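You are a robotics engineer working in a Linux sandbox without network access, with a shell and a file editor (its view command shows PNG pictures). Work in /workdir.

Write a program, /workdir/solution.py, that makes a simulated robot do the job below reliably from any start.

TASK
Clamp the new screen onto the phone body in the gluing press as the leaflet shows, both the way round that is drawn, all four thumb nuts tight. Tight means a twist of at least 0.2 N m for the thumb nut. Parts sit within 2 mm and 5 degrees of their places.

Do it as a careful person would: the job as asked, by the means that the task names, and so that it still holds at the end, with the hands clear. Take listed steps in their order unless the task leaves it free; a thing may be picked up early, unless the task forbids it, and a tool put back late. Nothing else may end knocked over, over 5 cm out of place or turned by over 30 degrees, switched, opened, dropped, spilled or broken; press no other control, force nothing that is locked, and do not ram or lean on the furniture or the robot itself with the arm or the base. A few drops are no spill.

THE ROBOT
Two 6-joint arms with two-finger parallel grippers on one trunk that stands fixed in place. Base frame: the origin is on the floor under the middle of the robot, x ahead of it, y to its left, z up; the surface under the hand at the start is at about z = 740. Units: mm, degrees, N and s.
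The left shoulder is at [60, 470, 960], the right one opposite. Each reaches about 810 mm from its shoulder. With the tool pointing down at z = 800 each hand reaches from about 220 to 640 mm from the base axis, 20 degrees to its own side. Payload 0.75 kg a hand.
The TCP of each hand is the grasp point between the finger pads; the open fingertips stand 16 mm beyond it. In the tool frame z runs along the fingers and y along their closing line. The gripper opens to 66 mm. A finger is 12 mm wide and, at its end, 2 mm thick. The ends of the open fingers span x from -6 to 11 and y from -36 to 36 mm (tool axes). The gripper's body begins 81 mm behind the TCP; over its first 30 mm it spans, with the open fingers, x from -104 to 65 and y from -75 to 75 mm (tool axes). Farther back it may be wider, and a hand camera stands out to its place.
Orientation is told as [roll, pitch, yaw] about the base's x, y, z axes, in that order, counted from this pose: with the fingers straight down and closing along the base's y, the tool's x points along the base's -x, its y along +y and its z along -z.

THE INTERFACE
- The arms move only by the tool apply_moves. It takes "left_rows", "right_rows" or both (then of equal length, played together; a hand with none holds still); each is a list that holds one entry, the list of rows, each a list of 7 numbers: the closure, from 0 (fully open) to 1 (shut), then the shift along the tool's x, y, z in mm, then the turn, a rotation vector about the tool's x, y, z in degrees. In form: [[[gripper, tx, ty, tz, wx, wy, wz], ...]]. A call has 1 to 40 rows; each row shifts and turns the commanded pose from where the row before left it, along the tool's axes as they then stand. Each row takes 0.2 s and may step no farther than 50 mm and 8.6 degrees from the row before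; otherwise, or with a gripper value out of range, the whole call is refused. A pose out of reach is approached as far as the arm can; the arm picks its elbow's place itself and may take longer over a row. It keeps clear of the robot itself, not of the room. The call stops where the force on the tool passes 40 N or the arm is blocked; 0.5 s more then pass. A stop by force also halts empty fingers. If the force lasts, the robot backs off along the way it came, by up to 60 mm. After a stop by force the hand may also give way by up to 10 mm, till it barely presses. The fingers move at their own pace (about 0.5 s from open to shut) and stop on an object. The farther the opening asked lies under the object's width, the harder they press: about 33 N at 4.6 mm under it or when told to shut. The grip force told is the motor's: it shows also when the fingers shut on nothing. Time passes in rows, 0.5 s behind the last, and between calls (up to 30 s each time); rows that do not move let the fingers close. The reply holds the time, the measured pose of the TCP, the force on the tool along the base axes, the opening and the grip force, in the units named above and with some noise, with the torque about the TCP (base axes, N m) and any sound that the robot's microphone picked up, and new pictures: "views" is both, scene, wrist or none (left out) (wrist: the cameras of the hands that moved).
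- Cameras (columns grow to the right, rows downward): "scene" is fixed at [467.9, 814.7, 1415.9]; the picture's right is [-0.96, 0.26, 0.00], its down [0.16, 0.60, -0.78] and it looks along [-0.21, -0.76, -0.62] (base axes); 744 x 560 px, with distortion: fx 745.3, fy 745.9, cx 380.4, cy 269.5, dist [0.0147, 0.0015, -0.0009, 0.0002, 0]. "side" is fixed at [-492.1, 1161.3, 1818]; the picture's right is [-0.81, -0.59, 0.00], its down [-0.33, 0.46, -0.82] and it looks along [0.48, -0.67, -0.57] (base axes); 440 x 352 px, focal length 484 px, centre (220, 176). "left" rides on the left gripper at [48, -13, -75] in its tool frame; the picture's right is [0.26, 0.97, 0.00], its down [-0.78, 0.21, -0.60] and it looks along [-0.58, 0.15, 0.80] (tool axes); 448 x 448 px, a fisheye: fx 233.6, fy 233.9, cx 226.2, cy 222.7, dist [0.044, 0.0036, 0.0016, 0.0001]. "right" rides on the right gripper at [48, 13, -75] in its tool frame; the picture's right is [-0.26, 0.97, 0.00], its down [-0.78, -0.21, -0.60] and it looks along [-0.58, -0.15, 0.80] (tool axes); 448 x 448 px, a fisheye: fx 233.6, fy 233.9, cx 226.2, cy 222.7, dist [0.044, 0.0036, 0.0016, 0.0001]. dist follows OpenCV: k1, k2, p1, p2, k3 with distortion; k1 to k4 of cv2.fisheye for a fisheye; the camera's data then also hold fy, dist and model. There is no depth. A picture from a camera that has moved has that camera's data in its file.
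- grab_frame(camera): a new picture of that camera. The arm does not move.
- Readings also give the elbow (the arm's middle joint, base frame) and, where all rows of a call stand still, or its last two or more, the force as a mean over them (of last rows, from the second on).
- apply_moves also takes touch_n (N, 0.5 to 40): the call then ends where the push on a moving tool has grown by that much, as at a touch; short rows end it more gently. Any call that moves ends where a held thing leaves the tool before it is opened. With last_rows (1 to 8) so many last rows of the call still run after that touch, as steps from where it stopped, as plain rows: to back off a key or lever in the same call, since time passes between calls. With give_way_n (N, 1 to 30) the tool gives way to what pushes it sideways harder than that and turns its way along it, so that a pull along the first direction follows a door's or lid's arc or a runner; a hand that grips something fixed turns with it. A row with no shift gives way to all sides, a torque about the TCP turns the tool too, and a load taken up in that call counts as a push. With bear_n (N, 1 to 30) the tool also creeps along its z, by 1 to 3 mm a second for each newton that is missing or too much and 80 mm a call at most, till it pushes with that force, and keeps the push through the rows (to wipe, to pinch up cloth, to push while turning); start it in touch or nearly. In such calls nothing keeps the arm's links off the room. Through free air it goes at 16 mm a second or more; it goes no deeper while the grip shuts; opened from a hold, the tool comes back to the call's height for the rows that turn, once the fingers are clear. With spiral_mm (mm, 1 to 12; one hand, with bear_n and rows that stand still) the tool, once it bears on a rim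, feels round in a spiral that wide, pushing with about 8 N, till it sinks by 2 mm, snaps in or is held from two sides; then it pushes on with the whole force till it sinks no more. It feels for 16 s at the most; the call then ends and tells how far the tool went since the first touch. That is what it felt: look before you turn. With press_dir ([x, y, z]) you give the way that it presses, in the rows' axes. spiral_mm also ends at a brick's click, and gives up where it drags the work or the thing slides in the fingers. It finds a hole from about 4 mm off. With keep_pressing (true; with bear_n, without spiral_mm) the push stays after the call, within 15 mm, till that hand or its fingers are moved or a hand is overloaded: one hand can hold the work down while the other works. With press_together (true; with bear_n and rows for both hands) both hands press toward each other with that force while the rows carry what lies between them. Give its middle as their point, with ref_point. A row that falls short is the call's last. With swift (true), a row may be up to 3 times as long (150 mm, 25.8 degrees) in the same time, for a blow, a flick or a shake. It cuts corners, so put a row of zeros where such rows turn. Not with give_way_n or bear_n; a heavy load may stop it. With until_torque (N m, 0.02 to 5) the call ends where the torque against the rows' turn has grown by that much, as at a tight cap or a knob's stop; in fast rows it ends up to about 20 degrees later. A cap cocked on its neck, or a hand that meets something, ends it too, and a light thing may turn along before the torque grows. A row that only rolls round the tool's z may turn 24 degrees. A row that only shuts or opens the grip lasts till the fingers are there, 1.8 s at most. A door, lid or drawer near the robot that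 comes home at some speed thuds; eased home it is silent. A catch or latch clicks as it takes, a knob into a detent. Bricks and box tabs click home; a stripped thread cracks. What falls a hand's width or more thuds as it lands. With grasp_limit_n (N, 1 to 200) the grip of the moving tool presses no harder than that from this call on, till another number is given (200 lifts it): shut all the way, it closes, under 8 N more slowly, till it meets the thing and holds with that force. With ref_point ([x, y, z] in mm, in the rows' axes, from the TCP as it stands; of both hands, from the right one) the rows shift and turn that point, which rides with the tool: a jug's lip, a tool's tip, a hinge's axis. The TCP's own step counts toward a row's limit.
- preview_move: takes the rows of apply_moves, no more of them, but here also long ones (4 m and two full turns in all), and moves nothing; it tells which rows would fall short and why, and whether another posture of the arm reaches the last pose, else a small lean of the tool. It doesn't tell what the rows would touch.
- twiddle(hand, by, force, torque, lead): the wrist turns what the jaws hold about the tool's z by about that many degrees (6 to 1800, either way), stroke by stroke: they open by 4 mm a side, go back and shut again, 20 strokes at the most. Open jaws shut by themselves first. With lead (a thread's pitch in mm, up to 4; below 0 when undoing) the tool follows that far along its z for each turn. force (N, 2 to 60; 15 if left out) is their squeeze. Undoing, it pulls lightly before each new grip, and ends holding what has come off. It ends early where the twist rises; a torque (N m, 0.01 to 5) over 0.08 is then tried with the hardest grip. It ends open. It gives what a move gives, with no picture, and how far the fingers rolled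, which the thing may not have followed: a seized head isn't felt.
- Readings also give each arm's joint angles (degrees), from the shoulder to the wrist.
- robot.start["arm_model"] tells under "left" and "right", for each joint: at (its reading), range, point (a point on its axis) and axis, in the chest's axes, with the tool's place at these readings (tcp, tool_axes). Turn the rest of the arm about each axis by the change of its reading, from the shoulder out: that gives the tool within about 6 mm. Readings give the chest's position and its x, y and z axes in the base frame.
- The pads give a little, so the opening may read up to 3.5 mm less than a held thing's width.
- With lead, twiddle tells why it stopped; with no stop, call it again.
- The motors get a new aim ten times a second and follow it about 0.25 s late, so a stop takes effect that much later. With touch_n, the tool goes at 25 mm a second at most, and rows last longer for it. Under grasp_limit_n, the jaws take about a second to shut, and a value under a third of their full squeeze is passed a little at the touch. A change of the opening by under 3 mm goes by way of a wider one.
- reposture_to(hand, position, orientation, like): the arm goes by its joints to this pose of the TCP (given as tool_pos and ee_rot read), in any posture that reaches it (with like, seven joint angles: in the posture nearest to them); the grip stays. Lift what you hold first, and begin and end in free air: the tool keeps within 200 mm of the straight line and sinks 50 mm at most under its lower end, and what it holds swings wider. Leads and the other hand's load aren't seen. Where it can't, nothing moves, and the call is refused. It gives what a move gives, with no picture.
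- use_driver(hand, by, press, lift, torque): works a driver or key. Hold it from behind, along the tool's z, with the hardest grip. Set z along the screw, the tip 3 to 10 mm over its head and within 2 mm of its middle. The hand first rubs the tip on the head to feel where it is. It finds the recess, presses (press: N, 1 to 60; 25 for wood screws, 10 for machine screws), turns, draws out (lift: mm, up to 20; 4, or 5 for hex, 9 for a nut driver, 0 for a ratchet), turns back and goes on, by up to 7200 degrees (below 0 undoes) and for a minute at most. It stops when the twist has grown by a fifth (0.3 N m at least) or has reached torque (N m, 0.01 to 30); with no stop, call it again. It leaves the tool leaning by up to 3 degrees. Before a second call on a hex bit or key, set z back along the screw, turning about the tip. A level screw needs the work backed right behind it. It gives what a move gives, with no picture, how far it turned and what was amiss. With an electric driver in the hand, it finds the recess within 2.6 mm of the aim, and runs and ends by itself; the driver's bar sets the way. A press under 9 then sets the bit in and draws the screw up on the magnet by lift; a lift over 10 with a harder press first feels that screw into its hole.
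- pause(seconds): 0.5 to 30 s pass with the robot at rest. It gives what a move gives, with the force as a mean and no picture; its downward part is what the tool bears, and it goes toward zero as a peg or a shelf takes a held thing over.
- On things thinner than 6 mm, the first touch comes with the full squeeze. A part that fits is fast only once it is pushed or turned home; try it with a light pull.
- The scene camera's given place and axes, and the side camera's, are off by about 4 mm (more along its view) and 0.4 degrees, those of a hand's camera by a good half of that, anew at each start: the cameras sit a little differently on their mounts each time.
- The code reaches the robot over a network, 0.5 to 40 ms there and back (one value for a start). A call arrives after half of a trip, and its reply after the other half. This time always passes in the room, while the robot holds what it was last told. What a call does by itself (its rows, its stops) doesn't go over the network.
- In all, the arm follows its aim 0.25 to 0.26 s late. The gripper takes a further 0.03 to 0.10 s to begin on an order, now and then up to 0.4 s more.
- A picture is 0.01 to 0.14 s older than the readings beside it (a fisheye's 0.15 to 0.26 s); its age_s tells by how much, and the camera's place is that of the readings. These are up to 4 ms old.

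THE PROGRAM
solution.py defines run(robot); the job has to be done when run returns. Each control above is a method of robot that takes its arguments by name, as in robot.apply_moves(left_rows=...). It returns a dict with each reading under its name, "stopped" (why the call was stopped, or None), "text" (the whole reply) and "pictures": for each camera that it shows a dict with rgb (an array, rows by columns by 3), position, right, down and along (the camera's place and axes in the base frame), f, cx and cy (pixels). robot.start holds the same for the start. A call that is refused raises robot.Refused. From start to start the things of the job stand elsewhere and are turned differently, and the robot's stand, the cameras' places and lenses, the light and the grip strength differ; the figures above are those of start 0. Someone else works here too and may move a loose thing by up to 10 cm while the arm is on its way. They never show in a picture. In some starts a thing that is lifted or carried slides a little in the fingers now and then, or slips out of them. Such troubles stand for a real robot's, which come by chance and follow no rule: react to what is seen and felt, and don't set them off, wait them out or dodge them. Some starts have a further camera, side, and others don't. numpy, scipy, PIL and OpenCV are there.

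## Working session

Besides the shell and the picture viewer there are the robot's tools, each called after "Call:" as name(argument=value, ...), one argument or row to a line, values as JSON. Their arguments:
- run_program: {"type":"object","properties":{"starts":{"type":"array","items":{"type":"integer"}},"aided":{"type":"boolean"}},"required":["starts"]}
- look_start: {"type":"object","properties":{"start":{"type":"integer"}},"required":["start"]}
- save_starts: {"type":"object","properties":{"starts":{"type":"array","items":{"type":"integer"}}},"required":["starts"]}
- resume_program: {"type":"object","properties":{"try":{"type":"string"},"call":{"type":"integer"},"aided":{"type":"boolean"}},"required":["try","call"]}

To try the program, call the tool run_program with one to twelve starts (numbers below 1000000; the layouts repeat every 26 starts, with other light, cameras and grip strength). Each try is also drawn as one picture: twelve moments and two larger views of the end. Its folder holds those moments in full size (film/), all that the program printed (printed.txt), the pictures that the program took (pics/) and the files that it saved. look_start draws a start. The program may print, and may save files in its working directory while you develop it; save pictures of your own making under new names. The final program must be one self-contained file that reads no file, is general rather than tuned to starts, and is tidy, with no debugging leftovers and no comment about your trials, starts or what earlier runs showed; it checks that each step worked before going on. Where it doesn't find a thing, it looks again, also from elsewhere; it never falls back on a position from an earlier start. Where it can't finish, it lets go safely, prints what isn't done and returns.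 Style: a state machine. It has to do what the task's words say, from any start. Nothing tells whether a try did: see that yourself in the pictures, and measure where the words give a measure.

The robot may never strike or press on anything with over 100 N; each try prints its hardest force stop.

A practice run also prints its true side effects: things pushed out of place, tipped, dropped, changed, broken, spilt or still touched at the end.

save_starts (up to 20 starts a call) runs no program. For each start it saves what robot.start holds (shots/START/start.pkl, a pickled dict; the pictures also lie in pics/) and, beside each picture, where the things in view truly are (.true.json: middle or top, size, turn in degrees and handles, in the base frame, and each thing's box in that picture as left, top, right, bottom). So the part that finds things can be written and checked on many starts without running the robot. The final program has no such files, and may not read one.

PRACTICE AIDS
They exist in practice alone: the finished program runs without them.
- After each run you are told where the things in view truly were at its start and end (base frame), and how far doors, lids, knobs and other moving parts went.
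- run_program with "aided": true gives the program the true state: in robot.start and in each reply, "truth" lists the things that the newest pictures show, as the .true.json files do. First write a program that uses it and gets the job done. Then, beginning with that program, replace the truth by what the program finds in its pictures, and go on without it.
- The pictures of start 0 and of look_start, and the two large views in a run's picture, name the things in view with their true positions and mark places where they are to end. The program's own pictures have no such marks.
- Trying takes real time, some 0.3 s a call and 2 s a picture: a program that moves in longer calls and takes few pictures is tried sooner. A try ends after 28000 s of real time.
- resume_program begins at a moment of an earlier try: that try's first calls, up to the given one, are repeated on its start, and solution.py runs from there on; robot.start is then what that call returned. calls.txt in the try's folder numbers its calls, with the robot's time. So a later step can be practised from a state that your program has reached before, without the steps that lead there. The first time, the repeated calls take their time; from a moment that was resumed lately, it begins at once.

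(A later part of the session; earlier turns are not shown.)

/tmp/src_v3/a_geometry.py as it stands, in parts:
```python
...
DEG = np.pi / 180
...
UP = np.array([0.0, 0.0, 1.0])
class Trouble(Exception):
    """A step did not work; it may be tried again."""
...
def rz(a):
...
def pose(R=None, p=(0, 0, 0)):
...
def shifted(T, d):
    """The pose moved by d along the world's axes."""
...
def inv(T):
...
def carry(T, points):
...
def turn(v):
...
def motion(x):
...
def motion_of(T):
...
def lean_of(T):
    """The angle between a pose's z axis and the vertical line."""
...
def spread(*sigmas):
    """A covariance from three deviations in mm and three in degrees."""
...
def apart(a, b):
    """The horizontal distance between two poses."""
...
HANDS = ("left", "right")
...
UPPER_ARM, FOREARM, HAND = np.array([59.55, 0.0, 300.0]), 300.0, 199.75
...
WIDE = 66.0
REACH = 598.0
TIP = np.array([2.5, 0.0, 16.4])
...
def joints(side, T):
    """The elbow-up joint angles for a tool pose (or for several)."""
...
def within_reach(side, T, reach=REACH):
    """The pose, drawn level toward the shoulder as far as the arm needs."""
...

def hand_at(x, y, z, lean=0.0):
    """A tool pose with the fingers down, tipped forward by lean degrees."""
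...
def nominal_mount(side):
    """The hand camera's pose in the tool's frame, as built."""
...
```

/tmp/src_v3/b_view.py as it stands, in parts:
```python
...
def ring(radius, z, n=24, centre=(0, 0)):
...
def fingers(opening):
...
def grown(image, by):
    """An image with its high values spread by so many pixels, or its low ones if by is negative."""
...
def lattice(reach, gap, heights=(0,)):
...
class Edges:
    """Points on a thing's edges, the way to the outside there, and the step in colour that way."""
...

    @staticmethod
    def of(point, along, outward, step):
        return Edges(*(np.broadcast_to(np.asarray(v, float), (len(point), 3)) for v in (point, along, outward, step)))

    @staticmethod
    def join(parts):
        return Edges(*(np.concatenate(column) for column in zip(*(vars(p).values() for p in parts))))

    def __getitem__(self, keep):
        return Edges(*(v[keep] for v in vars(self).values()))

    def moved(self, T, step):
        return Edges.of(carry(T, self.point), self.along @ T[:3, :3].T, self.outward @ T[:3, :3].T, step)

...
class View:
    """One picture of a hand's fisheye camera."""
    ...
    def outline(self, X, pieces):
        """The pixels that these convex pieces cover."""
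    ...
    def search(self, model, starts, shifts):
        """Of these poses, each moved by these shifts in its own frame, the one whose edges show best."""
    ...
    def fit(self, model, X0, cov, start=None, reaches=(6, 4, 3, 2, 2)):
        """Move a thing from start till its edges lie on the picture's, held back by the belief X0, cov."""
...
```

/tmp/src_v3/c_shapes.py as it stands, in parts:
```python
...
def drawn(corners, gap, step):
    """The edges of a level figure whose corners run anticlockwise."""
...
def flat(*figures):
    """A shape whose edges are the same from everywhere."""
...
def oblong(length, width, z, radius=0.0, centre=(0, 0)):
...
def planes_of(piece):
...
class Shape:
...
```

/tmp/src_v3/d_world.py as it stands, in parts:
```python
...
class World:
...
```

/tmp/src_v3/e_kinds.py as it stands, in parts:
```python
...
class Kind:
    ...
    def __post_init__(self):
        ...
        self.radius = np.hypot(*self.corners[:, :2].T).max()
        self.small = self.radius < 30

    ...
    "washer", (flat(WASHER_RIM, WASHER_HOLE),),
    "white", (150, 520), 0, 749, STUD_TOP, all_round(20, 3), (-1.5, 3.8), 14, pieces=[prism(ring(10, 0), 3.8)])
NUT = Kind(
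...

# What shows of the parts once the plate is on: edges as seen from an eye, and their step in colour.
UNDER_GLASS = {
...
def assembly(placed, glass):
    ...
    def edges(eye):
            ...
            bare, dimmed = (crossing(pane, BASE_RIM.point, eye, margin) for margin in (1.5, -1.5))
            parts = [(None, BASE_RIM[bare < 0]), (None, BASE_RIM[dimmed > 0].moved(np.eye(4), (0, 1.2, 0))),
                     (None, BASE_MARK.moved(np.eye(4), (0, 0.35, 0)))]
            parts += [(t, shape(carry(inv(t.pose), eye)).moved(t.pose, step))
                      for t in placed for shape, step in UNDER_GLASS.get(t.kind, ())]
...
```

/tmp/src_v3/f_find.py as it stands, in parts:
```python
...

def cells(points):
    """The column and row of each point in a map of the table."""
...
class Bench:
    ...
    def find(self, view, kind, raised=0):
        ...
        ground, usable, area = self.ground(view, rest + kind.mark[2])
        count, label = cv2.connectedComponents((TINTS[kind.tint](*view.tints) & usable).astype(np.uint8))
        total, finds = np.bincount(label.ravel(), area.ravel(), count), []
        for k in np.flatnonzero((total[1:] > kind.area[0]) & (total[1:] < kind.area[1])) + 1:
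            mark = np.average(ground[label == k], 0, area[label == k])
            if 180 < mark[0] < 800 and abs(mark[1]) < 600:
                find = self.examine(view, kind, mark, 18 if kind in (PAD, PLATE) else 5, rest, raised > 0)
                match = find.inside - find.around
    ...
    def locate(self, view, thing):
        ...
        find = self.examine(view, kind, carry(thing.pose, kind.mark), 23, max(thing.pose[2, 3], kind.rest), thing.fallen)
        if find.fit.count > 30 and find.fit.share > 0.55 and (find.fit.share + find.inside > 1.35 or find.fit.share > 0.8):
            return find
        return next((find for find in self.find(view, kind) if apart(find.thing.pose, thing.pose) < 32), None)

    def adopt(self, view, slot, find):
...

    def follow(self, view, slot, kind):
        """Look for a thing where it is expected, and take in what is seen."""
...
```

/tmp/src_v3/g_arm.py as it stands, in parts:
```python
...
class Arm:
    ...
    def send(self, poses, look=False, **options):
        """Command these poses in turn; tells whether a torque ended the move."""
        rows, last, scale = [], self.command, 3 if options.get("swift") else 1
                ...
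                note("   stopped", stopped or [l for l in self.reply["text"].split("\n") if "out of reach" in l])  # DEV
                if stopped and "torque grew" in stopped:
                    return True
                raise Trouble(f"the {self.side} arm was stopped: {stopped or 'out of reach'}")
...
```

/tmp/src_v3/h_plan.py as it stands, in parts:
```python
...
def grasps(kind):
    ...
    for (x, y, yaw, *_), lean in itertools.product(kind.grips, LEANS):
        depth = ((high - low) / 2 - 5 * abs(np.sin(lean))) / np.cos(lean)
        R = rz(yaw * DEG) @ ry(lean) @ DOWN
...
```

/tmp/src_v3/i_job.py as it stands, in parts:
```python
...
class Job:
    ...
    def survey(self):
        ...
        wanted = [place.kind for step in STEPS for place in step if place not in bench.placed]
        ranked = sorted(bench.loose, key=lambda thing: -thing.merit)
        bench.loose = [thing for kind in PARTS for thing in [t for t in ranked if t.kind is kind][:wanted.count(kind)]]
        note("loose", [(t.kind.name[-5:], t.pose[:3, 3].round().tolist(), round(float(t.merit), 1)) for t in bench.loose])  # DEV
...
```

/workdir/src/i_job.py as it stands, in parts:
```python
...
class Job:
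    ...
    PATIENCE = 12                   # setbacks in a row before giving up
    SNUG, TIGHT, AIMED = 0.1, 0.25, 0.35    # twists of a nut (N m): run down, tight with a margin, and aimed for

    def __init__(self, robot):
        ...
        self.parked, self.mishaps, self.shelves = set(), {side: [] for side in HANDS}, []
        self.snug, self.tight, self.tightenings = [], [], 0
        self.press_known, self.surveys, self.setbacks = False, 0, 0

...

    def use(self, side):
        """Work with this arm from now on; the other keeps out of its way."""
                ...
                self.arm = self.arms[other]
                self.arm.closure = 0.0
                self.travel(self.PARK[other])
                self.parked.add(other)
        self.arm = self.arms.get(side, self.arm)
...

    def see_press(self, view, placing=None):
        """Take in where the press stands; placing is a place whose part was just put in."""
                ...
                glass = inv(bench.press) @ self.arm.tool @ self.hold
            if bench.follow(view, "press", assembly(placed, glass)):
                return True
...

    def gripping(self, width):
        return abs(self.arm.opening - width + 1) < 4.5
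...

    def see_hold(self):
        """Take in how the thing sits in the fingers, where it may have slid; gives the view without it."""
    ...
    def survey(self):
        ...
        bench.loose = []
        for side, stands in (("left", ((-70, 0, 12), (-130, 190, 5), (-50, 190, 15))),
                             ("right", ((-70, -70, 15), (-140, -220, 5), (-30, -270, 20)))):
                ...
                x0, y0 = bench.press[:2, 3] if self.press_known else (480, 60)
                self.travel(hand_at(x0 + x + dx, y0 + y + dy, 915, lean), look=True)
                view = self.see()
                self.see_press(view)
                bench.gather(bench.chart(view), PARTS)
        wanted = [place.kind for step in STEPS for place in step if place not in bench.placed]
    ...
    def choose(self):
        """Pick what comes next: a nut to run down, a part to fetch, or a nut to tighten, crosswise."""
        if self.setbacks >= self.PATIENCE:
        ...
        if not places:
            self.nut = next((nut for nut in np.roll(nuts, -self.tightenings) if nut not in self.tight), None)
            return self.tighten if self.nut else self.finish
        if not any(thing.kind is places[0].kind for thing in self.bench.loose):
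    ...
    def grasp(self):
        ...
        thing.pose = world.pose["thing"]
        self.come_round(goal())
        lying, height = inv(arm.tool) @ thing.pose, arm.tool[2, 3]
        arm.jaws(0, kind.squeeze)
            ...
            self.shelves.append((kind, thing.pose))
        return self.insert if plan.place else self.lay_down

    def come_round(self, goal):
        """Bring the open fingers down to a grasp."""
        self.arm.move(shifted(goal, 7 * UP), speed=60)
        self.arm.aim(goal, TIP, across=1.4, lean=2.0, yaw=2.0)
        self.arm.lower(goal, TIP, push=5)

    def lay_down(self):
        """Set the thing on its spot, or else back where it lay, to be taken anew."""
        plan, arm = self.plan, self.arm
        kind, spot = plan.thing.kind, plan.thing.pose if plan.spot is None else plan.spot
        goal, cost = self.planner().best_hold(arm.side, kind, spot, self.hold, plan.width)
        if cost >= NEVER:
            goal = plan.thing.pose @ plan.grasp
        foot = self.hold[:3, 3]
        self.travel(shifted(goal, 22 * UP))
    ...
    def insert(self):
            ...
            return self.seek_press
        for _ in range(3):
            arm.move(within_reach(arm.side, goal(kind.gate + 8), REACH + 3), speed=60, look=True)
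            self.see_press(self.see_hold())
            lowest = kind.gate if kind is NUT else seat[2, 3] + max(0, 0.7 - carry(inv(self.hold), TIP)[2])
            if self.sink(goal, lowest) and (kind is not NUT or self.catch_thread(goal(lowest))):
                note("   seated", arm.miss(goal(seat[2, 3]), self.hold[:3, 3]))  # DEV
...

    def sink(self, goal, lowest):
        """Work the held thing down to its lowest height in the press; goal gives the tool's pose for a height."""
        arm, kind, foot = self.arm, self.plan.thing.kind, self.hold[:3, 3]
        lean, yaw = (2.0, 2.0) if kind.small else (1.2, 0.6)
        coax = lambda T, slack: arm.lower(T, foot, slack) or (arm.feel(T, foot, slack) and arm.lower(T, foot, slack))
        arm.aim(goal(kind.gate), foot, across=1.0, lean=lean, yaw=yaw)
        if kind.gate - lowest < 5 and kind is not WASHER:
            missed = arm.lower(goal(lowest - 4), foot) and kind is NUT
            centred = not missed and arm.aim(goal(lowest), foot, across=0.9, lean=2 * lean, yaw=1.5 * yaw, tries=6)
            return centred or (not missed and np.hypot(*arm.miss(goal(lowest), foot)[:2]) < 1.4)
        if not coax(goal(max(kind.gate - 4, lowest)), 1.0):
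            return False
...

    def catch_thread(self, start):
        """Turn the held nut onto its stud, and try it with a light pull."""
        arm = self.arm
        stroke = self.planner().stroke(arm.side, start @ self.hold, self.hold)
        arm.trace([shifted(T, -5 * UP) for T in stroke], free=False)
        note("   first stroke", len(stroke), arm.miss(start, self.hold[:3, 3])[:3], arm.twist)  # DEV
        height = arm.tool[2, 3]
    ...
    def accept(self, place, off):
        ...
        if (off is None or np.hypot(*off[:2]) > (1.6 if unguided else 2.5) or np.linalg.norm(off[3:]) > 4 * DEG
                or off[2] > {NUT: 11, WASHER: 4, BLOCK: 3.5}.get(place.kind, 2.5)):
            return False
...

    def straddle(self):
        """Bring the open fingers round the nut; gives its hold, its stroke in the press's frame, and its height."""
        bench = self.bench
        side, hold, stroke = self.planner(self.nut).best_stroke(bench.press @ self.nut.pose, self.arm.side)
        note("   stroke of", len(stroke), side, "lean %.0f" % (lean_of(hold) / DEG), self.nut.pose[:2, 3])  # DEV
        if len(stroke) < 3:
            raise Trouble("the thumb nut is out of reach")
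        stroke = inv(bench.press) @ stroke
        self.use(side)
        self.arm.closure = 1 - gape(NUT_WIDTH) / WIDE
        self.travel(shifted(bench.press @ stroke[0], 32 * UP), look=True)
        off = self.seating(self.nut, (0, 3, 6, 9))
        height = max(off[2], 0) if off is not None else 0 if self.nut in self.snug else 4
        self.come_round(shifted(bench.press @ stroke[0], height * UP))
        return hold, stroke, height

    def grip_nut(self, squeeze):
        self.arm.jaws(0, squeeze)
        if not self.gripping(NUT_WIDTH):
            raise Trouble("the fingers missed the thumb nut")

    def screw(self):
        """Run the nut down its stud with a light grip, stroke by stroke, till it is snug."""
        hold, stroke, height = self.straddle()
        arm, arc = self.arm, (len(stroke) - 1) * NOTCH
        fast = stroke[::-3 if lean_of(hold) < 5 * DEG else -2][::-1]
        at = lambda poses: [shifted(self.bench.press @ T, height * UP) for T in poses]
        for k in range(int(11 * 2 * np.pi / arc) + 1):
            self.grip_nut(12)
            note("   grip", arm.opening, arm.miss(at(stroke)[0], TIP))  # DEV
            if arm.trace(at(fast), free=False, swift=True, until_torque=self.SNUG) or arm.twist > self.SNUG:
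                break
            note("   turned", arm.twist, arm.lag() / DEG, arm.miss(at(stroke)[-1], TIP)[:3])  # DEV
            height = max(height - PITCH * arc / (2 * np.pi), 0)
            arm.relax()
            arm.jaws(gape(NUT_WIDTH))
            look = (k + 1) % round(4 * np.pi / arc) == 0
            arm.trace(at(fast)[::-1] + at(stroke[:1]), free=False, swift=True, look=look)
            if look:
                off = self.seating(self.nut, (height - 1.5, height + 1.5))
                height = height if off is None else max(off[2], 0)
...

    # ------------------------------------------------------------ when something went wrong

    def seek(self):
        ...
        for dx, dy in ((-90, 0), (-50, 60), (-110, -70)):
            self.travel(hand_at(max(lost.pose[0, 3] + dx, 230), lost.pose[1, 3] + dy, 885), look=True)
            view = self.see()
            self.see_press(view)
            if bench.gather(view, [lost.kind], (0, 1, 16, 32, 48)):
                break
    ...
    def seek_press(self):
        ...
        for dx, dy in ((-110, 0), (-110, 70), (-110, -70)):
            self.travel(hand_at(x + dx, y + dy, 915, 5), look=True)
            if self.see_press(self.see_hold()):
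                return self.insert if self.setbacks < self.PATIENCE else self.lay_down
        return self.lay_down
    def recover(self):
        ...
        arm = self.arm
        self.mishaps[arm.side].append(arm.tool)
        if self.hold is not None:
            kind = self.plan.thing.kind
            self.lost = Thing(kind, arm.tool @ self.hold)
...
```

```bash
cd /workdir && python - <<'EOF'
import re
s=open('src/e_kinds.py').read()
i=s.index("# What shows of the parts once the plate is on")
s=s[:i]+'''def plate_over_base(eye):
    """The plate's far top edges, where they show against the base."""
    rim = drawn(oblong(212, 94, 8), 4, (0, -0.8, 0))
    behind = rim.point + (rim.point - eye) * 29 / (eye[2] - 8)
    return rim[(np.abs(behind[:, :2]) < (108, 53)).all(1) & (((eye - rim.point) * rim.outward).sum(1) < 0)]


# What shows well of the parts once the plate is on.
UNDER_GLASS = {
    PAD: [flat(drawn(oblong(126.4, 58.3, 5), 4, (0, 0.45, 0)))],
    PLATE: [plate_over_base, Shape([HANDLE], 3, (0.3, 0, 0))],
    WASHER: [flat(drawn(ring(10, 3.8, 24), 3, (-0.3, 0.05, 0)))],
}


def assembly(placed, glass, eye):
    """The press as seen from eye with these parts in it, and with the plate over it at the pose glass, or None."""
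    solids = [(None, planes_of(post)) for post in POSTS]
    solids += [(t, planes_of(carry(t.pose, piece))) for t in placed for piece in (t.kind.patch if t.kind is PLATE else t.kind.pieces)]
    parts = [(None, BASE_RIM), (None, BASE_MARK)]
    if glass is not None:
        bare, dimmed = (crossing(planes_of(carry(glass, PLATE.pieces[0])), BASE_RIM.point, eye, margin) for margin in (1.5, -1.5))
        parts = [(None, BASE_RIM[bare < 0]), (None, BASE_MARK.moved(np.eye(4), (0, 0.35, 0)))]
        parts += [(None, BASE_RIM[dimmed > 0].moved(np.eye(4), (0, 1.2, 0)))] * DIM
        for t in placed:
            parts += [(t, shape(carry(inv(t.pose), eye)).moved(t.pose)) for shape in UNDER_GLASS.get(t.kind, ())]
    return replace(PRESS, shapes=(flat(*(part[np.all([crossing(planes, part.point, eye, 1.0) < 3.5 for t, planes in solids
                                                      if t is None or t is not owner], 0)] for owner, part in parts)),))
DIM=1
'''
open('src/e_kinds.py','w').write(s)
s=open('src/b_view.py').read()
s=s.replace('''    def moved(self, T, step):
        return Edges.of(carry(T, self.point), self.along @ T[:3, :3].T, self.outward @ T[:3, :3].T, step)''','''    def moved(self, T, step=None):
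        return Edges.of(carry(T, self.point), self.along @ T[:3, :3].T, self.outward @ T[:3, :3].T,
                        self.step if step is None else step)''')
open('src/b_view.py','w').write(s)
EOF
cat > t62.py <<'EOF'
exec(open('t59.py').read().split("if __name__")[0])
D=pickle.load(open('glass2.pkl','rb'))
rng=np.random.default_rng(0)
def track(v,kind,X0,S,multi):
    reach=np.clip(3*np.sqrt(S[0,0]+S[1,1]),4,18);swing=min(3*np.sqrt(S[5,5]),8*DEG)
    starts=[X0@pose(rz(a)) for a in np.linspace(-swing,swing,1+2*int(swing*kind.radius/2))] 
    if len(starts)==1: starts=[X0]
    h=min(reach/3,3);sh=lattice(reach,1.5,(-h,0,h))
    if multi==0: return v.fit(kind,X0,S,v.search(kind,starts,sh),(4,3,2,2))
    fits=[v.fit(kind,X0,S,v.search(kind,list(g),sh),(4,3,2,2)) for g in np.array_split(starts,min(3,len(starts)))]
    return max(fits,key=lambda f:f.count)
import collections
R=collections.defaultdict(list)
for d in D[::2]:
    if d['gshare']<0.55: continue
    v,placed=load(d);G=d['G']
    for sig,ang in ((1.5,.6),(5,2)):
        X0=G@motion(rng.normal(size=6)*[sig,sig,.8,.3*DEG,.3*DEG,ang*DEG]);S=d['S']+spread(sig,sig,.3,.1,.1,ang)
        eye=inv(X0)[:3,3]
        # the stud nearest to the tool
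        tcp=carry(inv(G)@inv(nominal_mount(d['side'])),np.zeros(3));stud=np.array(min(STUDS,key=lambda s:np.hypot(*(s-tcp[:2])))+(54.7,))
        for DIM in (0,1):
            kind=assembly(placed,pose(p=(0,0,35)),eye)
            for multi in (0,1):
                t=time.process_time();f=track(v,kind,X0,S,multi)
                e=carry(inv(G)@f.X,stud)-stud
                R[sig,DIM,multi].append((np.hypot(*e[:2]),abs(e[2]),f.share,f.count,time.process_time()-t))
for k,r in sorted(R.items()):
    r=np.array(r);bad=r[:,0]>2
    print(k,len(r),'err50/90 %.2f %.2f z90 %.1f'%(np.median(r[:,0]),np.percentile(r[:,0],90),np.percentile(r[:,1],90)),'bad',bad.sum(),'share good',np.percentile(r[~bad,2],[2,10,50]),'bad',np.sort(r[bad,2])[-8:],'t %.2f'%r[:,4].mean())
EOF
python t62.py
```

```text
(1.5, 0, 0) 127 err50/90 0.26 0.70 z90 1.1 bad 2 share good [0.6  0.66 0.83] bad [0.75 0.86] t 0.07
(1.5, 0, 1) 127 err50/90 0.26 0.70 z90 1.1 bad 2 share good [0.6  0.67 0.83] bad [0.76 0.87] t 0.11
(1.5, 1, 0) 127 err50/90 0.26 0.69 z90 1.1 bad 2 share good [0.57 0.66 0.81] bad [0.75 0.85] t 0.07
(1.5, 1, 1) 127 err50/90 0.26 0.69 z90 1.1 bad 2 share good [0.58 0.66 0.81] bad [0.75 0.85] t 0.11
(5, 0, 0) 127 err50/90 0.30 0.68 z90 0.9 bad 4 share good [0.59 0.66 0.82] bad [0.72 0.88 0.98 1.  ] t 0.57
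(5, 0, 1) 127 err50/90 0.29 0.69 z90 1.0 bad 4 share good [0.61 0.67 0.82] bad [0.72 0.88 0.98 1.  ] t 0.61
(5, 1, 0) 127 err50/90 0.29 0.79 z90 1.1 bad 4 share good [0.58 0.64 0.8 ] bad [0.73 0.88 0.98 1.  ] t 0.54
(5, 1, 1) 127 err50/90 0.29 0.75 z90 1.0 bad 4 share good [0.59 0.65 0.81] bad [0.73 0.88 0.98 1.  ] t 0.59
```

```bash
cd /workdir && cat t33.py; cat exp.py; python - <<'EOF'
import json,glob
for s in range(26):
    T=json.load(open(glob.glob(f'/workdir/shots/{s}/pics/*scene.true.json')[0]))
    if s==0: print(str(T)[:600])
    break
EOF
```

```text
exec(open('fw.py').read())
def note(*a,**k): print(*a)
class R: pass
for st in map(int,sys.argv[1:]):
    L=log(f'007_start{st}');r=R();r.start=unpack(L[0]);J=Job(r);W=J.world;B=J.bench
    for h in HANDS:
        B.calibrated[h]=W.calibrate(View(h,unpack(L[0])))
        V=[o for o in L[1:] if h in o['pictures']][:4]
        for o in [V[2],V[3],V[0],V[1]]:
            v=View(h,unpack(o));W.travel(h,v.read);v=B.see(v);J.see_press(v);v=B.chart(v)
            for kind in PARTS:
                for e in B.find(v,kind): B.enter(e.thing)
    wanted = [place.kind for step in STEPS for place in step]
    ranked = sorted(B.loose, key=lambda thing: -thing.merit)
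    B.loose = [thing for kind in PARTS for thing in [t for t in ranked if t.kind is kind][:wanted.count(kind)]]
    print('start',st,B.press[:2,3]);t0=time.time()
    while J.open_places():
        k=J.open_places()[0].kind;th=[t for t in B.loose if t.kind is k]
        if not th: print('none');break
        p=J.best_plan(th)
        if p.cost==np.inf: B.loose.remove(p.thing);B.placed.append(J.open_places()[0]);continue
        B.loose.remove(p.thing)
        if not k.small: J.shelves.append((k,p.thing.pose))
        if p.place: B.placed.append(p.place)
        else: B.loose.append(Thing(k,p.spot))
    print(time.time()-t0)

_run0 = run
def run(robot):
    global STEPS
    T = robot.start["truth"]
    T = T if isinstance(T, list) else sum(T.values(), [])
    base = [t for t in T if t["name"] == "press base"][0]
    if base["centre"][1] > 100:
        STEPS = STEPS[1:2] + STEPS[5:]
    _run0(robot)
{'time_s': 0.0, 'things': [{'name': 'press base', 'centre': [470.0, 66.0, 767.0], 'size': [220.0, 110.0, 55.0], 'yaw': -87.0, 'tilt': 0, 'foot_top_z': [740.0, 795.0], 'box': [176, 255, 289, 404]}, {'name': 'corner block', 'centre': [552.0, -234.0, 748.0], 'size': [29.0, 29.0, 17.0], 'yaw': -60.0, 'tilt': 0, 'foot_top_z': [740.0, 757.0], 'box': [143, 203, 164, 226]}, {'name': 'nylon washer', 'centre': [281.0, -162.0, 755.0], 'size': [20.0, 20.0, 4.0], 'yaw': -90.0, 'tilt': 0, 'foot_top_z': [753.0, 757.0], 'box': [327, 206, 339, 215]}, {'name': 'corner block', 'centre': [430.0, -111.0, 753.0], '
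```

```bash
cd /workdir && python - <<'EOF'
def sub(path, *pairs):
    s=open(path).read()
    for a,b in pairs:
        assert s.count(a)==1,(path,s.count(a),a)
        s=s.replace(a,b)
    open(path,'w').write(s)

sub('src/e_kinds.py',
('''        parts = [(None, BASE_RIM[bare < 0]), (None, BASE_MARK.moved(np.eye(4), (0, 0.35, 0)))]
        parts += [(None, BASE_RIM[dimmed > 0].moved(np.eye(4), (0, 1.2, 0)))] * DIM
''','''        parts = [(None, BASE_RIM[bare < 0]), (None, BASE_RIM[dimmed > 0].moved(np.eye(4), (0, 1.2, 0))),
                 (None, BASE_MARK.moved(np.eye(4), (0, 0.35, 0)))]
'''),
("DIM=1\n",""),
("all_round(20, 3), (-1.5, 3.8)","all_round(20, 3), (0, 3.8)"))

sub('src/a_geometry.py',
('''def hand_at(''','''def swung(T, d):
    """The tool pose swung about the wrist, so that the fingers move by d."""
    R = turn(np.cross(T[:3, 2], d) / HAND)
    return pose(R @ T[:3, :3], T[:3, 3] + (R - np.eye(3)) @ T[:3, 2] * HAND)


def hand_at('''))

sub('src/f_find.py',
('''    @staticmethod
    def patch_match(view, kind, X):
        """How well the kind's colour fills its patch at this pose, and how far it runs on round the patch."""
        tinted, patch = TINTS[kind.tint](*view.tints), view.outline(X, kind.patch)
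        inside, around = grown(patch, -1) & view.free, (grown(patch, 5) - grown(patch, 2)) & view.free
        return (tinted[inside > 0].mean(), tinted[around > 0].mean()) if inside.any() and around.any() else (0.0, 0.0)
''','''    @staticmethod
    def patch_match(view, kind, X):
        """How well the kind's colour fills its patch at this pose, and how far it runs on round the patch."""
        patch = view.outline(X, kind.patch)
        inside, around = grown(patch, -1) & view.free, (grown(patch, 5) - grown(patch, 2)) & view.free
        if not inside.any() or not around.any():
            return 0.0, 0.0
        return max(((mask[inside > 0].mean(), mask[around > 0].mean()) for mask in tinted(view, kind)),
                   key=lambda match: match[0] - match[1])
'''),
('''def cells(points):''','''def tinted(view, kind):
    """Masks of the kind's colour; a second, stricter one tells black things from their shadows."""
    return [TINTS[kind.tint](*view.tints)] + [view.tints[0] < 42] * (kind.tint == "black")


def cells(points):'''),
('''        count, label = cv2.connectedComponents((TINTS[kind.tint](*view.tints) & usable).astype(np.uint8))
        total, finds = np.bincount(label.ravel(), area.ravel(), count), []
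        for k in np.flatnonzero((total[1:] > kind.area[0]) & (total[1:] < kind.area[1])) + 1:
            mark = np.average(ground[label == k], 0, area[label == k])
            if 180 < mark[0] < 800 and abs(mark[1]) < 600:
                find''','''        marks, finds = [], []
        for mask in tinted(view, kind):
            count, label = cv2.connectedComponents((mask & usable).astype(np.uint8))
            total = np.bincount(label.ravel(), area.ravel(), count)
            marks += [np.average(ground[label == k], 0, area[label == k])
                      for k in np.flatnonzero((total[1:] > kind.area[0]) & (total[1:] < kind.area[1])) + 1]
        for mark in marks:
            known = any(np.hypot(*(carry(find.thing.pose, kind.mark) - mark)[:2]) < 15 for find in finds)
            if 180 < mark[0] < 800 and abs(mark[1]) < 600 and not known:
                find'''),
('''        if find.fit.count > 30 and find.fit.share > 0.55 and (find.fit.share + find.inside > 1.35 or find.fit.share > 0.8):
            return find
        return next((find for find in self.find(view, kind) if apart(find.thing.pose, thing.pose) < 32), None)
''','''        share = find.fit.share
        finds = [find] if find.fit.count > 30 and share > 0.55 and (share + find.inside > 1.35 or share > 0.8) else []
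        if not finds or share < 0.75:
            finds += [find for find in self.find(view, kind) if apart(find.thing.pose, thing.pose) < 28 + 0.3 * kind.radius]
        return max(finds, key=lambda find: find.thing.merit, default=None)
'''))
s=open('src/f_find.py').read()
i=s.index("    def follow(self")
s=s[:i]+'''    def follow(self, view, slot, kind, strays=(0, 4)):
        """Look for a thing where it is expected, then as if it had strayed by so many mm, and take in what is seen."""
        X0, known, _ = self.world.expect(view, slot)
        best = needed = None
        for stray in strays:
            doubt = spread(stray, stray, 0, 0, 0, 0.5 * stray * (kind.period > 0))
            S = known + doubt
            reach = np.clip(3 * np.sqrt(S[0, 0] + S[1, 1]), 4, 18 + 2 * stray * (not kind.small))
            swing = min(3 * np.sqrt(S[5, 5]), 12 * DEG) * (kind.period > 0)
            n, lift = int(swing * kind.radius / 2), min(reach / 3, 4)
            starts = [X0 @ pose(rz(swing * k / max(n, 1))) for k in range(-n, n + 1)]
            X = view.search(kind, starts, lattice(reach, max(1.5, reach / 18), (-lift, 0, lift)))
            fit = view.fit(kind, X0, S, X, (4, 3, 2, 2))
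            if best is None or fit.count > 1.15 * best.count:
                best, needed = fit, doubt
            if best.share > 0.7:
                break
        trace(view, "follow", kind, best, motion_of(inv(X0) @ best.X))  # DEV
        if best.share < 0.55 or best.count < (35 if slot == "press" else 20):
            return False
        self.world.doubt(slot, needed)
        self.world.absorb(view, slot, best)
        return True
'''
open('src/f_find.py','w').write(s)

sub('src/g_arm.py',
('''                if stopped and "torque grew" in stopped:
                    return True''','''                if stopped and "until_torque" in options and ("torque grew" in stopped or "left the tool" in stopped):
                    return True'''),
('''tells whether a torque ended the move''','''tells whether a torque, or the grip slipping under it, ended the move'''))

sub('src/h_plan.py',
("depth = ((high - low) / 2 - 5 * abs(np.sin(lean))) / np.cos(lean)","depth = ((high - low) / 2 - (1 if kind is WASHER else 5) * abs(np.sin(lean))) / np.cos(lean)"))

sub('src/i_job.py',
('''    SNUG, TIGHT, AIMED = 0.1, 0.25, 0.35    # twists''','''    SNUG, TIGHT, AIMED = 0.1, 0.27, 0.35    # twists'''),
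('''        self.snug, self.tight, self.tightenings = [], [], 0
''','''        self.snug, self.tight = [], []
'''),
('''    def use(self, side):''','''    def look_from(self, stand):
        """Go to a stand, raised as far as what is under it needs, and look for the press."""
        stand = within_reach(self.arm.side, stand, REACH)
        room = clearance(self.planner().roomy, stand[None], hand_points(WIDE))[0]
        self.travel(shifted(stand, np.clip(15 - room, 0, 80) * UP), look=True)
        view = self.see() if self.hold is None else self.see_hold()
        return view, self.see_press(view, strays=(0, 4, 12))

    def use(self, side):'''),
('''    def see_press(self, view, placing=None):''','''    def see_press(self, view, placing=None, strays=(0, 4)):'''),
('''            if bench.follow(view, "press", assembly(placed, glass)):''','''            eye = inv(self.world.expect(view, "press")[0])[:3, 3]
            if bench.follow(view, "press", assembly(placed, glass, eye), strays):'''),
('''    def gripping(self, width):''','''    def jolt(self):
        """The press stands loose, so any touch may shift it."""
        self.world.doubt("press", spread(1.5, 1.5, 0, 0, 0, 0.7))

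    def gripping(self, width):'''),
('''    def see_hold(self):''','''    def overhang(self):
        """How far the fingertips stand below the held thing's underside."""
        tips = np.vstack(fingers(self.arm.opening))
        return -carry(inv(self.hold), tips)[:, 2].min()

    def see_hold(self):'''),
('''(("left", ((-70, 0, 12), (-130, 190, 5), (-50, 190, 15))),''','''(("left", ((-70, 0, 12), (-200, 0, 0), (-130, 190, 5), (-50, 190, 15))),'''),
('''                self.travel(hand_at(x0 + x + dx, y0 + y + dy, 915, lean), look=True)
                view = self.see()
                self.see_press(view)
''','''                view, _ = self.look_from(hand_at(max(x0 + x + dx, 240), y0 + y + dy, 915, lean))
'''),
('''            self.nut = next((nut for nut in np.roll(nuts, -self.tightenings) if nut not in self.tight), None)
            return self.tighten if self.nut else self.finish''','''            self.nut = min(nuts, key=self.tight.count)
            return self.tighten if self.tight.count(self.nut) < 2 else self.finish'''),
('''a nut to run down, a part to fetch, or a nut to tighten, crosswise.''','''a nut to run down, a part to fetch, or a nut to tighten, crosswise and twice round.'''),
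('''        self.arm.closure = 0.0
        self.travel(shifted(thing.pose @ plan.grasp, 50 * UP), look=True)''','''        self.arm.closure = 1 - gape(plan.width + 6) / WIDE
        self.travel(shifted(thing.pose @ plan.grasp, 50 * UP), look=True)'''),
('''        self.come_round(goal())
''','''        on_flat = kind is WASHER and thing.pose[2, 3] < kind.rest
        self.come_round(shifted(goal(), -2 * on_flat * UP))
'''),
('''        return self.insert if plan.place else self.lay_down

    def come_round(self, goal):
        """Bring the open fingers down to a grasp."""
        self.arm.move(shifted(goal, 7 * UP), speed=60)
        self.arm.aim(goal, TIP, across=1.4, lean=2.0, yaw=2.0)
        self.arm.lower(goal, TIP, push=5)
''','''        note("   overhang", self.overhang())  # DEV
        return self.insert if plan.place and (kind is not WASHER or self.overhang() < 5.5) else self.lay_down

    def come_round(self, goal):
        """Bring the open fingers down to a grasp, anew if they end too deep or beside it."""
        for _ in range(3):
            self.arm.move(shifted(goal, 8 * UP), speed=60)
            self.arm.aim(goal, TIP, across=1.4, lean=2.0, yaw=2.0)
            self.arm.lower(goal, TIP, push=5)
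            miss = self.arm.miss(goal, TIP)
            if miss[2] < 2 and np.hypot(*miss[:2]) < 2.6:
                break
'''),
('''        """Set the thing on its spot, or else back where it lay, to be taken anew."""
        plan, arm = self.plan, self.arm
        kind, spot = plan.thing.kind, plan.thing.pose if plan.spot is None else plan.spot
        goal, cost = self.planner().best_hold(arm.side, kind, spot, self.hold, plan.width)
        if cost >= NEVER:
            goal = plan.thing.pose @ plan.grasp
''','''        """Set the thing on a spot, or else back where it lay, to be taken anew."""
        plan, arm, kind, planner = self.plan, self.arm, self.plan.thing.kind, self.planner()
        spots = [plan.spot] if plan.spot is not None else self.spots(kind) * kind.small or [plan.thing.pose]
        goal, cost = min((planner.best_hold(arm.side, kind, T, self.hold, plan.width) for T in spots), key=lambda way: way[1])
        if cost >= NEVER:
            goal = plan.thing.pose @ plan.grasp
'''),
('''        for _ in range(3):
            arm.move(within_reach(arm.side, goal(kind.gate + 8), REACH + 3), speed=60, look=True)
            self.see_press(self.see_hold())
            lowest = kind.gate if kind is NUT else seat[2, 3] + max(0, 0.7 - carry(inv(self.hold), TIP)[2])
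            if self.sink(goal, lowest) and (kind is not NUT or self.catch_thread(goal(lowest))):''',
'''        for attempt in range(3):
            arm.move(within_reach(arm.side, goal(kind.gate + 8), REACH + 3), speed=60, look=True)
            self.see_press(self.see_hold())
            self.jolt()
            arm.aim(goal(kind.gate), self.hold[:3, 3], 1.0, *((2.0, 2.0) if kind.small else (1.2, 0.6)))
            if self.catch_thread(goal(kind.gate), 1.5 + attempt) if kind is NUT else self.sink(goal, seat[2, 3]):'''),
('''    def sink(self, goal, lowest):
        """Work the held thing down to its lowest height in the press; goal gives the tool's pose for a height."""
        arm, kind, foot = self.arm, self.plan.thing.kind, self.hold[:3, 3]
        lean, yaw = (2.0, 2.0) if kind.small else (1.2, 0.6)
        coax = lambda T, slack: arm.lower(T, foot, slack) or (arm.feel(T, foot, slack) and arm.lower(T, foot, slack))
        arm.aim(goal(kind.gate), foot, across=1.0, lean=lean, yaw=yaw)
        if kind.gate - lowest < 5 and kind is not WASHER:
            missed = arm.lower(goal(lowest - 4), foot) and kind is NUT
            centred = not missed and arm.aim(goal(lowest), foot, across=0.9, lean=2 * lean, yaw=1.5 * yaw, tries=6)
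            return centred or (not missed and np.hypot(*arm.miss(goal(lowest), foot)[:2]) < 1.4)
''','''    def sink(self, goal, seat):
        """Work the held thing down to its seat, or till the fingertips touch; goal gives the tool's pose for a height."""
        arm, kind, foot = self.arm, self.plan.thing.kind, self.hold[:3, 3]
        lowest = seat + max(0, self.overhang())
        coax = lambda T, slack: arm.lower(T, foot, slack) or (arm.feel(T, foot, slack) and arm.lower(T, foot, slack))
        if kind.gate - lowest < 5 and not kind.small:
            arm.lower(goal(lowest - 4), foot)
            centred = arm.aim(goal(lowest), foot, across=0.9, lean=2.4, yaw=0.9, tries=6)
            return centred or np.hypot(*arm.miss(goal(lowest), foot)[:2]) < 1.4
'''),
('''    def catch_thread(self, start):
        """Turn the held nut onto its stud, and try it with a light pull."""
        arm = self.arm
        stroke = self.planner().stroke(arm.side, start @ self.hold, self.hold)
        arm.trace([shifted(T, -5 * UP) for T in stroke], free=False)
''','''    def catch_thread(self, start, wobble):
        """Set the held nut on its stud, turn it on while circling it ever wider, and try it with a light pull."""
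        arm = self.arm
        if arm.lower(shifted(start, -5 * UP), self.hold[:3, 3]):
            return False
        stroke = self.planner().stroke(arm.side, start @ self.hold, self.hold)
        radii = wobble * np.sin(np.linspace(0, np.pi, len(stroke)))
        arm.trace([swung(shifted(T, -5 * UP), r * np.array([np.cos(0.8 * k), np.sin(0.8 * k), 0]))
                   for k, (T, r) in enumerate(zip(stroke, radii))], free=False)
'''),
("{NUT: 11, WASHER: 4, BLOCK: 3.5}","{NUT: 11, WASHER: 6, BLOCK: 3.5}"),
('''                arm.closure = 0.0
                self.travel(shifted(arm.tool @ pose(p=(*aside, 0)), 10 * UP), look=True)
''','''                self.look_from(shifted(arm.tool @ pose(p=(*aside, 0)), 10 * UP))
'''),
('''            self.travel(hand_at(max(lost.pose[0, 3] + dx, 230), lost.pose[1, 3] + dy, 885), look=True)
            view = self.see()
            self.see_press(view)
''','''            view, _ = self.look_from(hand_at(max(lost.pose[0, 3] + dx, 230), lost.pose[1, 3] + dy, 885))
'''),
('''            self.travel(hand_at(x + dx, y + dy, 915, 5), look=True)
            if self.see_press(self.see_hold()):
''','''            if self.look_from(hand_at(x + dx, y + dy, 915, 5))[1]:
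'''),
('''        self.mishaps[arm.side].append(arm.tool)
        if self.hold''','''        self.mishaps[arm.side].append(arm.tool)
        self.jolt()
        if self.hold'''))
s=open('src/i_job.py').read()
i=s.index("    def straddle(self)");j=s.index("    # ------------------------------------------------------------ when something")
s=s[:i]+'''    def straddle(self):
        """Bring the open fingers round the nut; gives its stroke in the press's frame, and its height over its seat."""
        bench = self.bench
        side, hold, stroke = self.planner(self.nut).best_stroke(bench.press @ self.nut.pose, self.arm.side)
        note("   stroke of", len(stroke), side, "lean %.0f" % (lean_of(hold) / DEG), self.nut.pose[:2, 3])  # DEV
        if len(stroke) < 3:
            raise Trouble("the thumb nut is out of reach")
        stroke = inv(bench.press) @ stroke
        self.use(side)
        self.arm.closure = 1 - gape(NUT_WIDTH) / WIDE
        self.travel(shifted(bench.press @ stroke[0], 32 * UP), look=True)
        height = self.nut_height((0, 3, 6, 9), 0 if self.nut in self.snug else 4)
        self.come_round(shifted(bench.press @ stroke[0], height * UP))
        return stroke, height

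    def nut_height(self, heights, otherwise):
        off = self.seating(self.nut, heights)
        return max(otherwise if off is None else off[2], 0)

    def grip_nut(self, squeeze, height):
        """Close on the nut; gives its pose in the tool's frame, where the fingers have centred it."""
        self.jolt()
        self.arm.jaws(0, squeeze)
        if not self.gripping(NUT_WIDTH):
            raise Trouble("the fingers missed the thumb nut")
        hold = inv(self.arm.tool) @ shifted(self.bench.press @ self.nut.pose, height * UP)
        note("   grip", self.arm.opening, carry(hold, (0, 0, 9)))  # DEV
        return shifted(hold, -carry(hold, (0, 0, 9)) * (0, 1, 0))

    def screw(self):
        """Run the nut down its stud with a light grip, stroke by stroke, till it is snug."""
        stroke, height = self.straddle()
        arm, arc = self.arm, (len(stroke) - 1) * NOTCH
        notches = np.arange(len(stroke))[::-3 if lean_of(stroke[0]) < 5 * DEG else -2][::-1]
        at = lambda k: shifted(self.bench.press @ stroke[k], height * UP)
        for _ in range(int(11 * 2 * np.pi / arc) + 1):
            hold = self.grip_nut(12, height)
            turns = [arm.tool @ hold @ pose(rz(-a), -PITCH * a / (2 * np.pi) * UP) @ inv(hold) for a in notches * NOTCH]
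            if arm.trace(turns, free=False, swift=True, until_torque=self.SNUG) or arm.twist > self.SNUG:
                break
            note("   turned", arm.twist, arm.lag() / DEG, arm.miss(turns[-1], TIP)[:3])  # DEV
            height = max(height - PITCH * arc / (2 * np.pi), 0)
            arm.relax()
            arm.jaws(gape(NUT_WIDTH))
            arm.trace([at(k) for k in (*notches[::-1], 0)], free=False, swift=True, look=True)
            height = self.nut_height((height - 1.5, height + 1.5), height)
            miss = arm.miss(at(0), TIP)
            note("   back", height, miss)  # DEV
            if miss[2] > 4:
                self.come_round(at(0))
            elif np.hypot(*miss[:2]) > 2.5 or miss[2] < -2.5:
                arm.aim(at(0), TIP, across=1.8, lean=2.5, yaw=4)
                arm.lower(at(0), TIP, slack=1.5, push=5)
        else:
            raise Trouble("the thumb nut does not come to its seat")
        note("   snug", arm.twist, joints(arm.side, arm.read)[5] / DEG)  # DEV
        self.let_go(NUT_WIDTH, look=True)
        if self.nut_height((0, 3, 6), height) < 3.5:
            self.snug.append(self.nut)
        else:
            self.setbacks += 1
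        arm.get_in_step()
        return self.choose

    def tighten(self):
        """Turn the nut on in small steps with the hardest grip, till the wrist feels that it is tight."""
        stroke, _ = self.straddle()
        arm, turned, firm = self.arm, 0.0, 0
        hold = self.grip_nut(NUT.squeeze, 0)
        while firm < 5 and turned < min((len(stroke) - 1) * NOTCH, 120 * DEG):
            step = np.clip((self.AIMED + 0.03 - arm.twist) / 0.12, 1, 4) * DEG
            arm.send([arm.command @ hold @ pose(rz(-step)) @ inv(hold)])
            note("   tighten %.1f" % (turned / DEG), arm.twist, arm.lag() / DEG, joints(arm.side, arm.read)[5] / DEG, arm.opening)  # DEV
            turned, firm = turned + step, firm + (arm.twist > self.TIGHT) + 2 * (arm.twist > self.AIMED)
        twist = arm.twist
        self.let_go(NUT_WIDTH)
        if firm >= 5:
            self.tight.append(self.nut)
            self.setbacks = 0
        else:
            self.setbacks += 0.5
            if twist < self.SNUG:
                self.snug.remove(self.nut)
        return self.choose

'''+s[j:]
open('src/i_job.py','w').write(s)
EOF
./build.sh; grep -n "FINGER_PIECES = " -A3 src/b_view.py | head -3
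```

```text
11:FINGER_PIECES = (
12-    np.array([(-2, 0, 16.3), (7, 0, 16.8), (7.5, 2.4, 16.8), (-2, 2.2, 16.3), (9.2, 4.7, 12), (15.7, 18.1, -20),
13-              (17, 22, -36), (17, 5, -36), (-27, 6.6, -55), (-27, 26, -55)]),
```

```bash
cd /workdir && python - <<'EOF'
def sub(path, *pairs):
    s=open(path).read()
    for a,b in pairs:
        assert s.count(a)==1,(path,s.count(a),a)
        s=s.replace(a,b)
    open(path,'w').write(s)
open('subs.py','w').write('''def sub(path, *pairs):
    path='/workdir/src/'+path
    s=open(path).read()
    for a,b in pairs:
        assert s.count(a)==1,(path,s.count(a),a)
        s=s.replace(a,b)
    open(path,'w').write(s)
''')
sub('src/e_kinds.py',("self.small = self.radius < 30","self.small = bool(self.radius < 30)"))
sub('src/i_job.py',
('''        stand = within_reach(self.arm.side, stand, REACH)
''','''        stand = within_reach(self.arm.side, stand, REACH)
        if self.hold is None:
            self.arm.closure = 0.0
'''),
('''            self.use(side)
            self.arm.closure = 0.0
            for x, y, lean''','''            self.use(side)
            for x, y, lean'''),
('''        self.setbacks += 1
        self.arm.closure = 0.0
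''','''        self.setbacks += 1
'''),
("self.snug, self.tight = [], []","self.snug, self.tried, self.tight = [], [], []"),
('''            self.nut = min(nuts, key=self.tight.count)
            return self.tighten if self.tight.count(self.nut) < 2 else self.finish''',
'''            self.nut = min((nut for nut in nuts if self.tight.count(nut) < 2), key=self.tried.count, default=None)
            return self.tighten if self.nut else self.finish'''),
('''        stroke, _ = self.straddle()
''','''        self.tried.append(self.nut)
        stroke, _ = self.straddle()
'''),
('''            if self.catch_thread(goal(kind.gate), 1.5 + attempt) if kind is NUT else self.sink(goal, seat[2, 3]):''',
'''            home = self.catch_thread(goal(kind.gate), 1.5 + attempt) if kind is NUT else self.sink(goal, seat[2, 3])
            if home:'''))
EOF
cat > t63.py <<'EOF'
exec(open('fw.py').read())
import json
for run in sys.argv[1:]:
    L=log(run);r=_R();r.start=unpack(L[0]);J=Job(r);W=J.world;B=J.bench
    for h in HANDS: B.calibrated[h]=W.calibrate(View(h,unpack(L[0])))
    t0=time.time()
    for o in L[1:12]:
        for h in HANDS:
            if h in o['pictures']:
                v=View(h,unpack(o));W.travel(h,v.read);v=B.see(v);J.see_press(v,strays=(0,4,12));B.gather(B.chart(v),PARTS)
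    print(run,'%.1fs'%(time.time()-t0),{k.name[-5:]:[round(float(t.merit),1) for t in B.loose if t.kind is k] for k in PARTS})
EOF
python t63.py 016_start3 016_start21 016_start24 014_start8 014_start13 014_start16; ls runs | tr '\n' ' '
```

```text
016_start3 59.0s {'block': [1.4, 1.4, 1.7, 1.4, 1.8], 'e pad': [1.8, 1.7, 0.9], ' body': [1.5], 'creen': [1.7], 'plate': [], 'asher': [1.6, 1.4, 1.6, 1.6], 'b nut': [1.7, 1.6, 1.7, 1.6]}
016_start21 46.5s {'block': [1.6, 1.0, 1.6, 1.8, 1.8], 'e pad': [1.6, 1.7], ' body': [1.3], 'creen': [1.7], 'plate': [1.6], 'asher': [1.6, 1.6, 1.4, 1.6], 'b nut': [1.6, 1.7, 1.7, 1.7]}
016_start24 40.7s {'block': [1.7, 1.7, 1.7, 1.0, 1.7], 'e pad': [1.5, 1.8], ' body': [1.4], 'creen': [1.7], 'plate': [1.6], 'asher': [1.6, 1.6, 1.5, 1.3], 'b nut': [1.7, 1.7, 1.6, 1.6]}
014_start8 43.7s {'block': [1.7, 1.7, 1.7, 1.6], 'e pad': [1.7, 1.7], ' body': [1.3], 'creen': [1.8], 'plate': [1.6], 'asher': [1.6, 1.5, 1.5, 1.4], 'b nut': [1.7, 1.7, 1.7, 0.9, 1.7]}
014_start13 48.9s {'block': [1.7, 1.7, 1.6, 1.7], 'e pad': [1.7, 1.7], ' body': [1.4], 'creen': [1.7], 'plate': [1.6], 'asher': [1.6, 1.5, 1.6, 1.5], 'b nut': [1.6, 1.7, 1.7, 1.5]}
014_start16 53.9s {'block': [1.7, 1.7, 1.7, 1.6], 'e pad': [1.7, 1.7], ' body': [1.2], 'creen': [1.7], 'plate': [1.6], 'asher': [1.6, 1.5, 1.5, 1.4], 'b nut': [1.7, 1.7, 1.7, 1.6]}
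003_start0 004_start0 004_start1 005_start0 005_start13 005_start3 005_start8 006_start0 007_start12 007_start14 007_start2 007_start22 007_start24 007_start30 007_start4 007_start9 008_start16 008_start21 009_start21 009_start24 009_start3 009_start8 010_start24 011_start16 011_start21 011_start24 011_start3 012_start21 013_start21 014_start13 014_start16 014_start21 014_start24 014_start3 014_start8 015_start0 016_start21 016_start24 016_start3 017_start21 017_start3 
```

```bash
cd /workdir && cat > t64.py <<'EOF'
exec(open('fw.py').read())
import json
for run in sys.argv[1:]:
    st=int(run.split('start')[1])
    T=[t for f in glob.glob(f'shots/{st}/pics/*.true.json') for t in json.load(open(f))['things']]
    L=log(run);r=_R();r.start=unpack(L[0]);J=Job(r);W=J.world;B=J.bench
    for h in HANDS: B.calibrated[h]=W.calibrate(View(h,unpack(L[0])))
    t0=time.time()
    for n,o in enumerate(L[1:10 if run[:3]!='007' else 30],1):
        for h in HANDS:
            if h in o['pictures']:
                v=View(h,unpack(o));W.travel(h,v.read);v=B.see(v);J.see_press(v);B.gather(B.chart(v),[BLOCK])
    out=[]
    for t in B.loose:
        d,nm=min((np.hypot(*(np.array(u['centre'][:2])-t.pose[:2,3])),u['name']) for u in T)
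        out.append('%.2f:%s%.0f'%(t.merit,nm.split()[-1][:3],d))
    print(run,'%.1fs'%(time.time()-t0),sorted(out)[::-1])
EOF
python t64.py 016_start3 016_start21 016_start24 007_start12 007_start14 007_start2 007_start22 007_start4 007_start9 007_start30
```

```text
016_start3 7.3s ['1.71:blo4', '1.52:blo6', '1.41:scr25', '1.41:blo2', '1.16:blo4']
016_start21 6.1s ['1.71:blo3', '1.62:blo10', '1.61:blo6', '1.42:blo14', '1.03:pla16']
016_start24 7.7s ['1.73:blo8', '1.73:blo8', '1.69:blo18', '1.66:blo8', '1.05:scr38']Traceback (most recent call last):
  File "/workdir/t64.py", line 12, in <module>
    v=View(h,unpack(o));W.travel(h,v.read);v=B.see(v);J.see_press(v);B.gather(B.chart(v),[BLOCK])
  File "/workdir/src/b_view.py", line 90, in __init__
    self.read = read_pose(side, reply)
                ~~~~~~~~~^^^^^^^^^^^^^
  File "/workdir/src/a_geometry.py", line 200, in read_pose
    R = Rotation.from_euler("xyz", reply[side + "_ee_rot"], degrees=True).as_matrix() @ DOWN
                                   ~~~~~^^^^^^^^^^^^^^^^^^
KeyError: 'right_ee_rot'
```

```bash
cd /workdir && python - <<'EOF'
from subs import sub
sub('i_job.py',
('''        ranked = sorted(bench.loose, key=lambda thing: -thing.merit)
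''','''        ranked = sorted(bench.loose, key=lambda thing: 0.6 * bench.overlaps(thing) - thing.merit)
'''))
sub('f_find.py',
('''    def follow(self''','''    def overlaps(self, thing):
        """Whether a small thing lies within a large one's outline, and so may only be a part of that."""
        return thing.kind.small and any((np.abs(inv(t.pose) @ thing.pose[:, 3])[:2] < t.kind.corners.max(0)[:2]).all()
                                        for t in self.loose if not t.kind.small)

    def follow(self'''))
EOF
./build.sh
```

```text
(no output)
```

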